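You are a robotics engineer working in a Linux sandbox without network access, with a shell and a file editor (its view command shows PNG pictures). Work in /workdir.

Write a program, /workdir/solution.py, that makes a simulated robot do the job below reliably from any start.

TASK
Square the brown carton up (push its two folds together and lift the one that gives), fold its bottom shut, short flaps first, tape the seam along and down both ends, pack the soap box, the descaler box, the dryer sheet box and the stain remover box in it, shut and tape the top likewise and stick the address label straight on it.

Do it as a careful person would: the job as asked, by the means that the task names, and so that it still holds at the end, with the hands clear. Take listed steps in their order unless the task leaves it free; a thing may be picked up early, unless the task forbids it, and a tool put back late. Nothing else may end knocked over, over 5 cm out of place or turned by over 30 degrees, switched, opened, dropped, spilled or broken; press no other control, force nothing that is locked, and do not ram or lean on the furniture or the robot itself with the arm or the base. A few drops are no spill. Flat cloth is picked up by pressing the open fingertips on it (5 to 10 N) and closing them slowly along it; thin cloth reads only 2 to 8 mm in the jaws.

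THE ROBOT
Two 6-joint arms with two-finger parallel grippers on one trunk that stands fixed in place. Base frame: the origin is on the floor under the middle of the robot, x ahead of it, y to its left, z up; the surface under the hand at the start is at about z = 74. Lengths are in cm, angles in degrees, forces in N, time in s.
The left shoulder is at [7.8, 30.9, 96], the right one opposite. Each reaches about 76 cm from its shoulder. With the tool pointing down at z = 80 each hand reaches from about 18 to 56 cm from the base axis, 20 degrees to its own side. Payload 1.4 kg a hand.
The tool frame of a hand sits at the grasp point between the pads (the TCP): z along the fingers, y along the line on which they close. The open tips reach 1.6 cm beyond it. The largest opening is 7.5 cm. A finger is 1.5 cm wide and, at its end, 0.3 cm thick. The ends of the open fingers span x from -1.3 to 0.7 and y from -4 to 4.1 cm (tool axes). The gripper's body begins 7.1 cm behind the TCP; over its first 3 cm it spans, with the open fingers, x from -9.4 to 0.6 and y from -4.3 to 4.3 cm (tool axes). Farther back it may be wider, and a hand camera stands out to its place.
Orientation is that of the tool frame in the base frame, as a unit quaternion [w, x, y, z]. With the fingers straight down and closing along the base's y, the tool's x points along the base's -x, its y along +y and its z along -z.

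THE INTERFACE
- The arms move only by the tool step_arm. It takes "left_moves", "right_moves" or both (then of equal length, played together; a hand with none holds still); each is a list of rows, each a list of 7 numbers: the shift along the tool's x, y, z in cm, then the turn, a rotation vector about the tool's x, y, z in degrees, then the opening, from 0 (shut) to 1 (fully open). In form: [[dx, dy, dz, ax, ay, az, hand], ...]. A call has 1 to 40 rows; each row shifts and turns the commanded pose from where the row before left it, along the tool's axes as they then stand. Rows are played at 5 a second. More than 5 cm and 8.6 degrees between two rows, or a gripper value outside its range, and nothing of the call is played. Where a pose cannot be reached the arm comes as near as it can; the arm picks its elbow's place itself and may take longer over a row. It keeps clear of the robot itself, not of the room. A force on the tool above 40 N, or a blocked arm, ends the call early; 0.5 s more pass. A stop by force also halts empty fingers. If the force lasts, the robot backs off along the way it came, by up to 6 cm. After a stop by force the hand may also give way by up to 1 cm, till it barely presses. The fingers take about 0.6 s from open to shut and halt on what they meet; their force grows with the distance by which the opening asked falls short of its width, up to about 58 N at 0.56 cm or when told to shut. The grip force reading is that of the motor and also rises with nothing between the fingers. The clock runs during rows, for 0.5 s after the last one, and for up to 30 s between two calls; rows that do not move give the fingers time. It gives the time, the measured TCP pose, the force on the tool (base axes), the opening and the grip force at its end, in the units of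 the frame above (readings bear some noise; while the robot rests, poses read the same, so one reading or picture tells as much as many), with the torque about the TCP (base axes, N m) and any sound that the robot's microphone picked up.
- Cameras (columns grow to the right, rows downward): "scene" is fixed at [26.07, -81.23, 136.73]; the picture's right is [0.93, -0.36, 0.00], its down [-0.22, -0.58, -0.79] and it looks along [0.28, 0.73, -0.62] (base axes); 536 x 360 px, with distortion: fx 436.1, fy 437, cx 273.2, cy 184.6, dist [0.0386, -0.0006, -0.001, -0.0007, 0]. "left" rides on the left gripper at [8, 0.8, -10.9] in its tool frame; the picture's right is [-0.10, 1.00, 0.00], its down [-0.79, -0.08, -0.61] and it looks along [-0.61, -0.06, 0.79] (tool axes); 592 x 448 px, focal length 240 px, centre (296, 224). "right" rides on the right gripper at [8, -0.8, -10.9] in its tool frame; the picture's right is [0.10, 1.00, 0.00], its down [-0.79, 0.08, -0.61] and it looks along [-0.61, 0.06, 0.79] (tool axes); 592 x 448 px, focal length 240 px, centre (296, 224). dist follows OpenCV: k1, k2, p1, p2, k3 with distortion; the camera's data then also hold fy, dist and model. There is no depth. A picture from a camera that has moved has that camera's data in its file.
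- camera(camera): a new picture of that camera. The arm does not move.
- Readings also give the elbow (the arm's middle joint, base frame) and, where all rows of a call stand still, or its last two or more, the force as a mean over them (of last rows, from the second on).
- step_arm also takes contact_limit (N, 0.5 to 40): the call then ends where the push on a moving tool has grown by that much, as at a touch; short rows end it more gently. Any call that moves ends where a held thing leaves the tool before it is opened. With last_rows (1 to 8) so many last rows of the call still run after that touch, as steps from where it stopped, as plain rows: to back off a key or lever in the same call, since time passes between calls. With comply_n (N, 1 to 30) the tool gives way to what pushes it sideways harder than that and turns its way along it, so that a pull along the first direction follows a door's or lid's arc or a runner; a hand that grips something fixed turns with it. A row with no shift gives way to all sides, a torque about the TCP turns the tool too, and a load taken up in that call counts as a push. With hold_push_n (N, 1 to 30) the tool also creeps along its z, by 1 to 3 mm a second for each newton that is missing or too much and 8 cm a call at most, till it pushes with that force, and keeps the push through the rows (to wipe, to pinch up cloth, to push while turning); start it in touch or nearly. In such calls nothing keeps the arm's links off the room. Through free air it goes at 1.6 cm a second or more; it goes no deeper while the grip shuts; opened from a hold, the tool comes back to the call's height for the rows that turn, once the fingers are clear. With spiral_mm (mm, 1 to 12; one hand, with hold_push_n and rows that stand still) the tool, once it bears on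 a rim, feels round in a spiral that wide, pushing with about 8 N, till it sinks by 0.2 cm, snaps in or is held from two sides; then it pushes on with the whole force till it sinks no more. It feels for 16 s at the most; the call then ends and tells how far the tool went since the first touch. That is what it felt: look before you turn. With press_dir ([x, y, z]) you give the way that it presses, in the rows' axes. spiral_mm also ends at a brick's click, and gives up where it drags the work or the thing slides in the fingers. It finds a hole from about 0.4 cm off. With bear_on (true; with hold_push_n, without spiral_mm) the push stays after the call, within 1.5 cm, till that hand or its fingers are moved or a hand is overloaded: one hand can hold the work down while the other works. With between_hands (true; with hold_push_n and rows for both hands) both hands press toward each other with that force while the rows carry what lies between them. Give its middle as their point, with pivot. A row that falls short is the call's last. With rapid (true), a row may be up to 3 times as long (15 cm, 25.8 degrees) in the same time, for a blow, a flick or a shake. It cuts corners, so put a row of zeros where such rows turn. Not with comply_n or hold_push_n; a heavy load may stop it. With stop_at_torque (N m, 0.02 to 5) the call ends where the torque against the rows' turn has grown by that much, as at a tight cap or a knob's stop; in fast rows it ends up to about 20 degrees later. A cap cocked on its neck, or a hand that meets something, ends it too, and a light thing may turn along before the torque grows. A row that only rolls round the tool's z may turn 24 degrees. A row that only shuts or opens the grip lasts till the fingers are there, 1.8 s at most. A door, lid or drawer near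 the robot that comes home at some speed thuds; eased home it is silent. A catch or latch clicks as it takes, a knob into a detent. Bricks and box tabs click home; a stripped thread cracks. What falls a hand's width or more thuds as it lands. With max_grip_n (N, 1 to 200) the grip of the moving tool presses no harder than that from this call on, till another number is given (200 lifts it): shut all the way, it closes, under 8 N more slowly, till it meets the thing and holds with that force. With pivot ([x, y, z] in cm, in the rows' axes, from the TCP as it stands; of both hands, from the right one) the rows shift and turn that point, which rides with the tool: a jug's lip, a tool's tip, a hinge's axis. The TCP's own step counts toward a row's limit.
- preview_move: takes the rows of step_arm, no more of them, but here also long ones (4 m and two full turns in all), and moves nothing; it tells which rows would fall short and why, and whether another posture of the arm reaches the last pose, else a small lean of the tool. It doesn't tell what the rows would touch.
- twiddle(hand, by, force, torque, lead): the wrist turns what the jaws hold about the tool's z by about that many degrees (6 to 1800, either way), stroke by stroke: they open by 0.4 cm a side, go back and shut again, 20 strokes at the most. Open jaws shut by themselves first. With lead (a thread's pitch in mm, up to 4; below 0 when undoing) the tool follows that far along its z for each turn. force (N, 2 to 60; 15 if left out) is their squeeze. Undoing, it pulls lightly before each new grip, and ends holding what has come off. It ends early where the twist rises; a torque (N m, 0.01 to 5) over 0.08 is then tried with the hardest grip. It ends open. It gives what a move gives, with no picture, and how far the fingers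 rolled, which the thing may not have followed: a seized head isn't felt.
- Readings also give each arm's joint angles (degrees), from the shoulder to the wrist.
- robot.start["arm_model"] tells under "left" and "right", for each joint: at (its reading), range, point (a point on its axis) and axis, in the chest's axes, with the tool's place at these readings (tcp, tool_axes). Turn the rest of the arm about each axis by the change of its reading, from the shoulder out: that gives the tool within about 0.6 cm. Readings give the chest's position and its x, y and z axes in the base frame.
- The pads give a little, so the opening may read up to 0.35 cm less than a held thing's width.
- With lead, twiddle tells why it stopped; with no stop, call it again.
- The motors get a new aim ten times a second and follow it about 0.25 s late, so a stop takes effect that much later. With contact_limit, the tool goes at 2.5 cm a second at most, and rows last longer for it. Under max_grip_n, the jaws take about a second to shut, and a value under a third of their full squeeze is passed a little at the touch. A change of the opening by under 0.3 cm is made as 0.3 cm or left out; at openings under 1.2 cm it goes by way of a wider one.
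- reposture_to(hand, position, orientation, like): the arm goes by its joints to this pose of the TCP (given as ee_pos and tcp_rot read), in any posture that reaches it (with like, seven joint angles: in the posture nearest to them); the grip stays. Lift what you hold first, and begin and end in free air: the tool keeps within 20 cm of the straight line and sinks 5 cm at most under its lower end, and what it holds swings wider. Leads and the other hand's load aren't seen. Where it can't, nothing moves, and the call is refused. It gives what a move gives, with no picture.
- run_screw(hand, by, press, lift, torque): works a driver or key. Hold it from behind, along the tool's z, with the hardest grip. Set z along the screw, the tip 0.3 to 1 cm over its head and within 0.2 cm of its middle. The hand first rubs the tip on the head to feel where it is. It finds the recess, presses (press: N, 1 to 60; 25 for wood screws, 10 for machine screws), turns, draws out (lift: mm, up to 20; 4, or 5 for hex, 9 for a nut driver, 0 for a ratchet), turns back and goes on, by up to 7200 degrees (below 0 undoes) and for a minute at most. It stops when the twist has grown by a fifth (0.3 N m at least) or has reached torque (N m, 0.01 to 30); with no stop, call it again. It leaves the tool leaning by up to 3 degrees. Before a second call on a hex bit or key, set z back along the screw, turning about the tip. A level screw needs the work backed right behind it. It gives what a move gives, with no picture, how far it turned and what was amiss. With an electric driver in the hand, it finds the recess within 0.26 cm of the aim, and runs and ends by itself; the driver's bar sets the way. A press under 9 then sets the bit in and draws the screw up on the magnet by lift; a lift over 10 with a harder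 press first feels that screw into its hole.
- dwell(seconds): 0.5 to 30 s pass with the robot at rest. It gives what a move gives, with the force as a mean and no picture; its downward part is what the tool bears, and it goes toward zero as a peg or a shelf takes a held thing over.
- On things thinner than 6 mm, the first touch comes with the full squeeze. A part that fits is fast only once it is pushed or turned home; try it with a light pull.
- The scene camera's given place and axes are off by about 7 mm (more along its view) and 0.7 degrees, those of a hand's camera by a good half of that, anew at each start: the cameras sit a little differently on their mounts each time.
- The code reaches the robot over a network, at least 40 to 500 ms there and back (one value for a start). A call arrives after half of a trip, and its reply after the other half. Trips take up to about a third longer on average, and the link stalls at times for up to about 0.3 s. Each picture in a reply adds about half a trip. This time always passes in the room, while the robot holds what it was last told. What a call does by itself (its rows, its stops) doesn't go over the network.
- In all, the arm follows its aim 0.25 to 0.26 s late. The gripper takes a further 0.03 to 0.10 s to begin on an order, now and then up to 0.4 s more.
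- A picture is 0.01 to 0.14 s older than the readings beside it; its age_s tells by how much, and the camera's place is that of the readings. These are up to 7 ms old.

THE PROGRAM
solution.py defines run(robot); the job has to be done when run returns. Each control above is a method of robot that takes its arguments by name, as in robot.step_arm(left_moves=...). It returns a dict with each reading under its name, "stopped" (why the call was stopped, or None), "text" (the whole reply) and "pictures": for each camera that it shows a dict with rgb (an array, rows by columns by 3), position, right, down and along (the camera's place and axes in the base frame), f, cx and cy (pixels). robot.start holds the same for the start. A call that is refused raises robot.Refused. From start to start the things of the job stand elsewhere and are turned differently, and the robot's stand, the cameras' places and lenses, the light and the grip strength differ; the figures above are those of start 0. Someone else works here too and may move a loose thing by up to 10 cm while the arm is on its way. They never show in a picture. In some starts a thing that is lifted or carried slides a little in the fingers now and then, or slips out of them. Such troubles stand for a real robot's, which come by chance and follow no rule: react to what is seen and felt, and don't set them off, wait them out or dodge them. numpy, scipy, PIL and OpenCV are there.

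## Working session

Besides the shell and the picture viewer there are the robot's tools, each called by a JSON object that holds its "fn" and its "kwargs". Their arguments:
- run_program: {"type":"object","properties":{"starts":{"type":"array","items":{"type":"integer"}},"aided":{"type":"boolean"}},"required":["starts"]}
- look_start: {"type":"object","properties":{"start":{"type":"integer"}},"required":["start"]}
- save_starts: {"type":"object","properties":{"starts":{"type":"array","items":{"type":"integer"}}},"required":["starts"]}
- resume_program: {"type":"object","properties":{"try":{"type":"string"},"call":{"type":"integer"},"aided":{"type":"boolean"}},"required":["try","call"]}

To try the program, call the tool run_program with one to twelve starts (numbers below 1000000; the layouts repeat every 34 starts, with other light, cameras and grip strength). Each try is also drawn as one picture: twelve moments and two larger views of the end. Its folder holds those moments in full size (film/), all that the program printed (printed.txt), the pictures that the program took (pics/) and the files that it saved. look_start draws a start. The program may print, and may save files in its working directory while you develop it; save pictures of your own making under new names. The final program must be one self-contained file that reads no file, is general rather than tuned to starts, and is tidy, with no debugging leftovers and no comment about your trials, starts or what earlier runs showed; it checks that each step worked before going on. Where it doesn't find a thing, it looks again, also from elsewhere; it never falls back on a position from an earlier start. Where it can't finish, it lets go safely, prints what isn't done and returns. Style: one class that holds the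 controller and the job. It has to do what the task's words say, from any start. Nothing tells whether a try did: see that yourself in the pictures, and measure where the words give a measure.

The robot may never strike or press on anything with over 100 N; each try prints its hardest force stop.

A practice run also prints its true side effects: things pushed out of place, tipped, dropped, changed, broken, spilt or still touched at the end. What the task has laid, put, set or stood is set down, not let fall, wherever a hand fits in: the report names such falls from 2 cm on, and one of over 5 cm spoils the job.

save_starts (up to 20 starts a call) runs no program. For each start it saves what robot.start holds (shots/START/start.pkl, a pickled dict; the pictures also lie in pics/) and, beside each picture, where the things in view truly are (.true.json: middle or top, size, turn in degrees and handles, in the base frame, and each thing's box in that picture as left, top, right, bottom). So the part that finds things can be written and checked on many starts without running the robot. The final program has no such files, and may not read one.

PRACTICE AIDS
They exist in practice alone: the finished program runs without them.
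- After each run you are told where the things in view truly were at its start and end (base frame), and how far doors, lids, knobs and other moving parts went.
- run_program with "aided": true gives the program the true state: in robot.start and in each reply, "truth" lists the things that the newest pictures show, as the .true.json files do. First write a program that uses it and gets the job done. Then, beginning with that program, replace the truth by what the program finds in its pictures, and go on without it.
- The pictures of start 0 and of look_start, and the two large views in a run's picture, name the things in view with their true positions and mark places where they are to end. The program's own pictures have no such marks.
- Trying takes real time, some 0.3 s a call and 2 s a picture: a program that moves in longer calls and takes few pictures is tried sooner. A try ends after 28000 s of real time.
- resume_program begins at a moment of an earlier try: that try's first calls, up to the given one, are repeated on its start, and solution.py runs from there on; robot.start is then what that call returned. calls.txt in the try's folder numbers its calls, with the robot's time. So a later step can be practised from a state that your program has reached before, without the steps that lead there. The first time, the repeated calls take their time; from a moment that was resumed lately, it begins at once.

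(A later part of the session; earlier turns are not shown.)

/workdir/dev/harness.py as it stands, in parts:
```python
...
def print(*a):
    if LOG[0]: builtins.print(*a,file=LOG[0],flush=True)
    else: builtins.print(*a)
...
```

View /workdir/tmp/e121a.png

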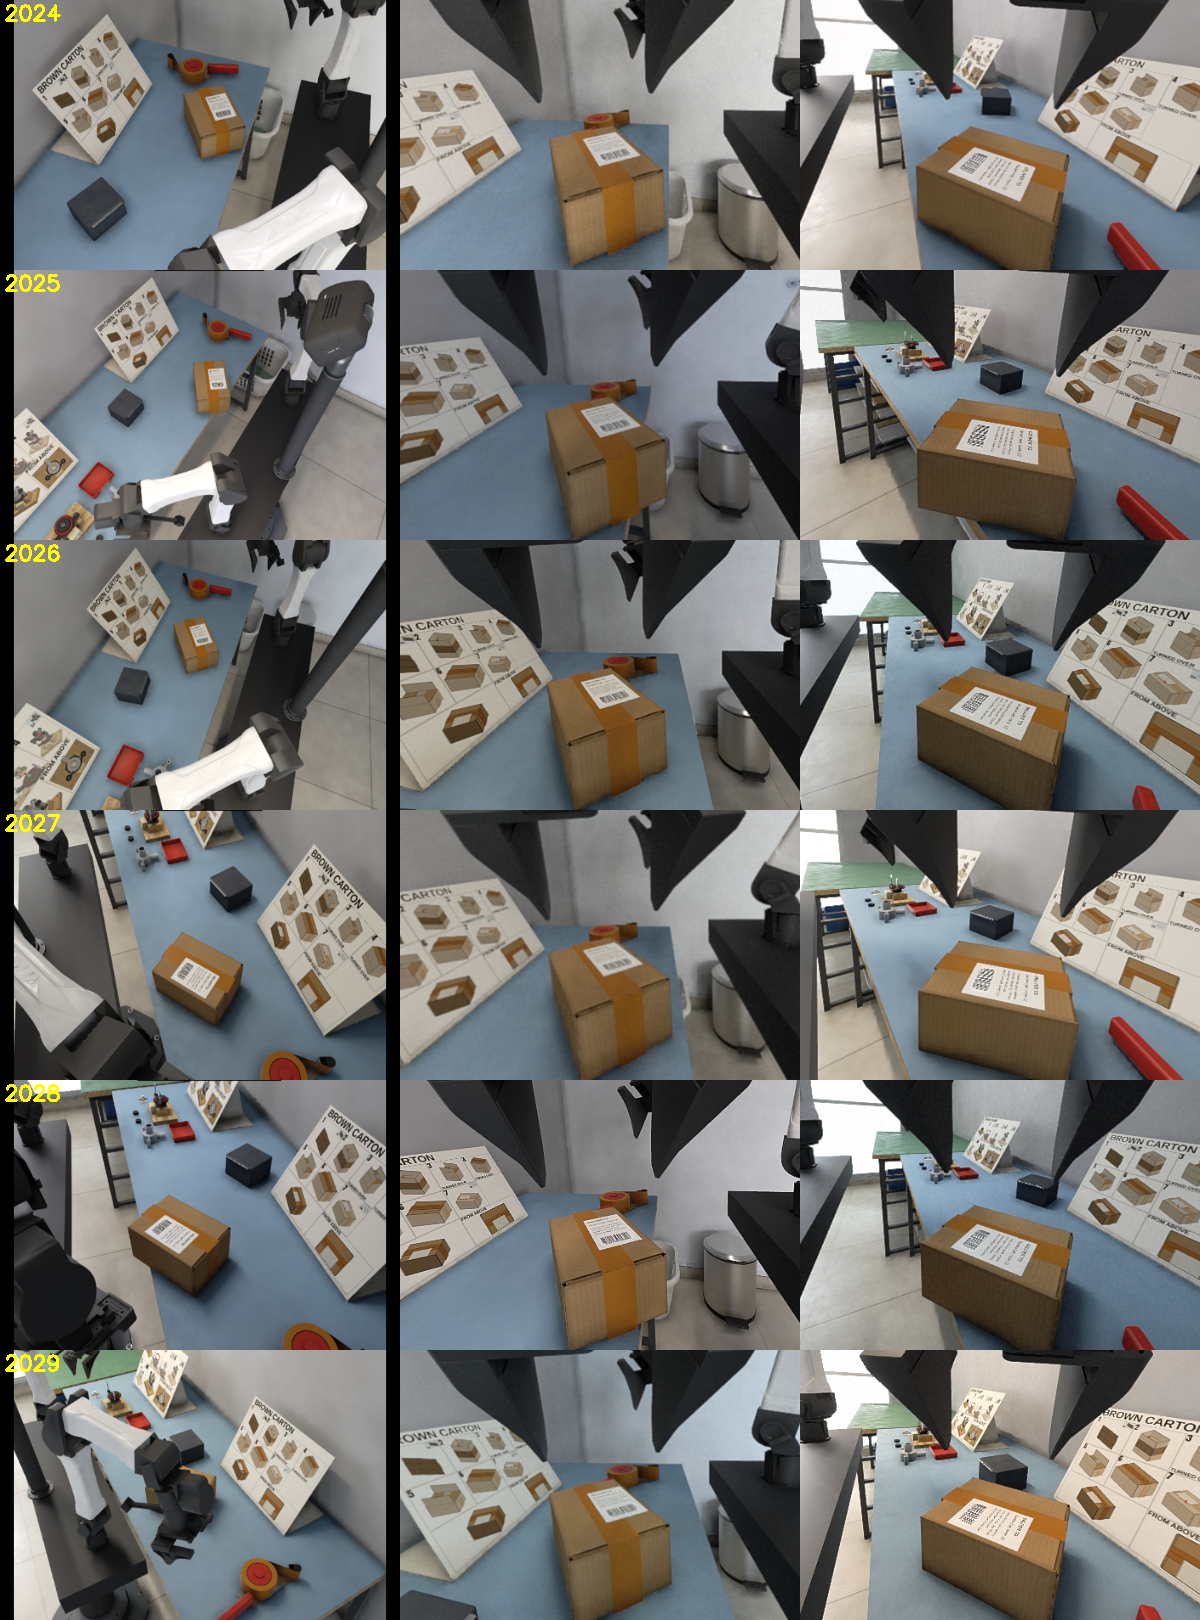

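View /workdir/tmp/e121b.png

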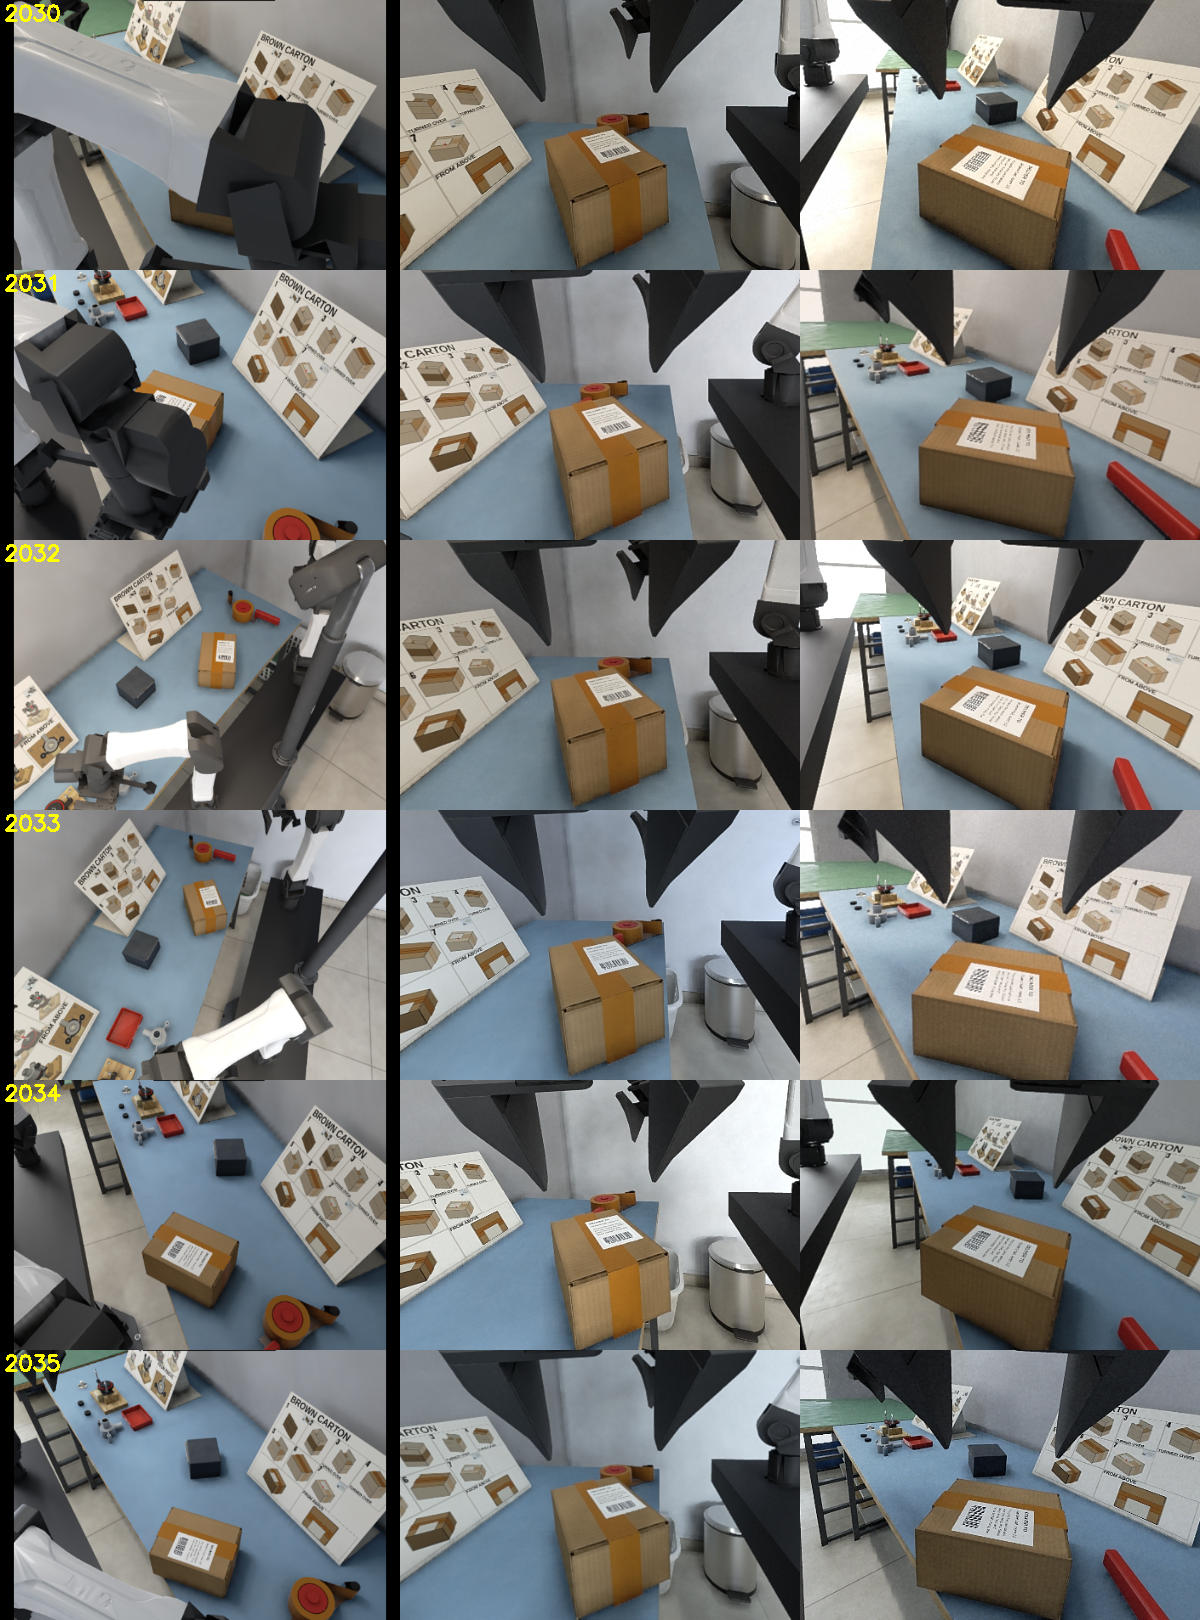

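```bash
cd /workdir; for s in 2031 2033; do echo == $s; grep -B2 -A3 reposture runs/121_start$s/calls.txt; done; python - <<'E'
import glob,cv2,numpy as np
rows=[]
for s in (2031,2033):
    d=f'runs/121_start{s}'
    calls=[l.split() for l in open(d+'/calls.txt')]
    cams=[int(c[0]) for c in calls if c[-1]=='camera']
    pics=[f for f in sorted(glob.glob(d+'/pics/*.png')) if not f.split('/')[-1].startswith('000')]
    print(len(cams),len(pics))
    rep=[int(c[0]) for c in calls if c[-1]=='reposture_to']
    for r in [r for r in rep if r-1 not in rep]:
        i=sum(c<r for c in cams); ims=[]
        for k in (i-2,i-1,i,i+1):
            im=cv2.imread(pics[k])
            if 'scene' not in pics[k]: im=cv2.rotate(im,cv2.ROTATE_180)
            im=cv2.resize(im,(400,290)); cv2.putText(im,f'{s} stop {r} call {cams[k]}',(4,18),0,0.55,(0,255,255),2); ims.append(im)
        rows.append(np.hstack(ims))
cv2.imwrite('tmp/m.png',np.vstack(rows))
E
```

```text
== 2031
328 686.0 s step_arm
329 688.9 s step_arm
330 689.8 s reposture_to
331 690.7 s reposture_to
332 692.4 s step_arm
333 693.6 s step_arm
334 695.7 s step_arm
--
435 903.7 s step_arm
436 906.9 s step_arm
437 907.8 s reposture_to
438 908.7 s reposture_to
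439 910.6 s step_arm
440 915.0 s step_arm
441 915.1 s camera
== 2033
385 810.0 s step_arm
386 813.1 s step_arm
387 814.0 s reposture_to
388 814.9 s reposture_to
389 816.5 s step_arm
390 817.4 s step_arm
391 818.4 s step_arm
136 136
123 123
```

View /workdir/tmp/m.png

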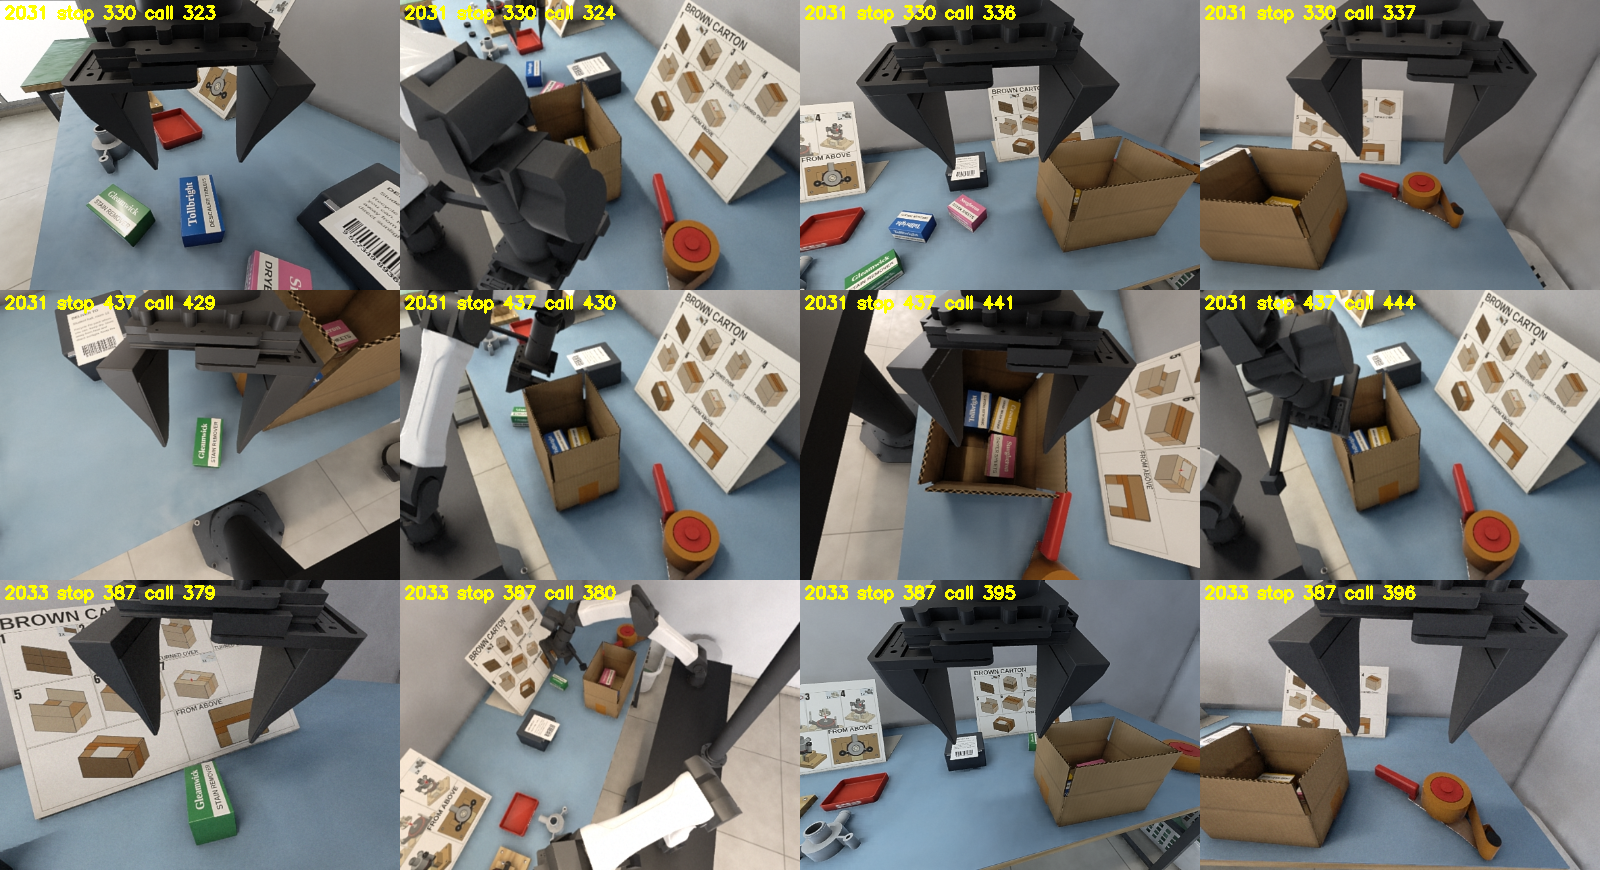

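```bash
cd /workdir && cmp solution.py tmp/sol_121.py && echo identical && python3 -m py_compile solution.py && echo compiles && wc -l solution.py
```

```text
identical
compiles
2278 solution.py
```

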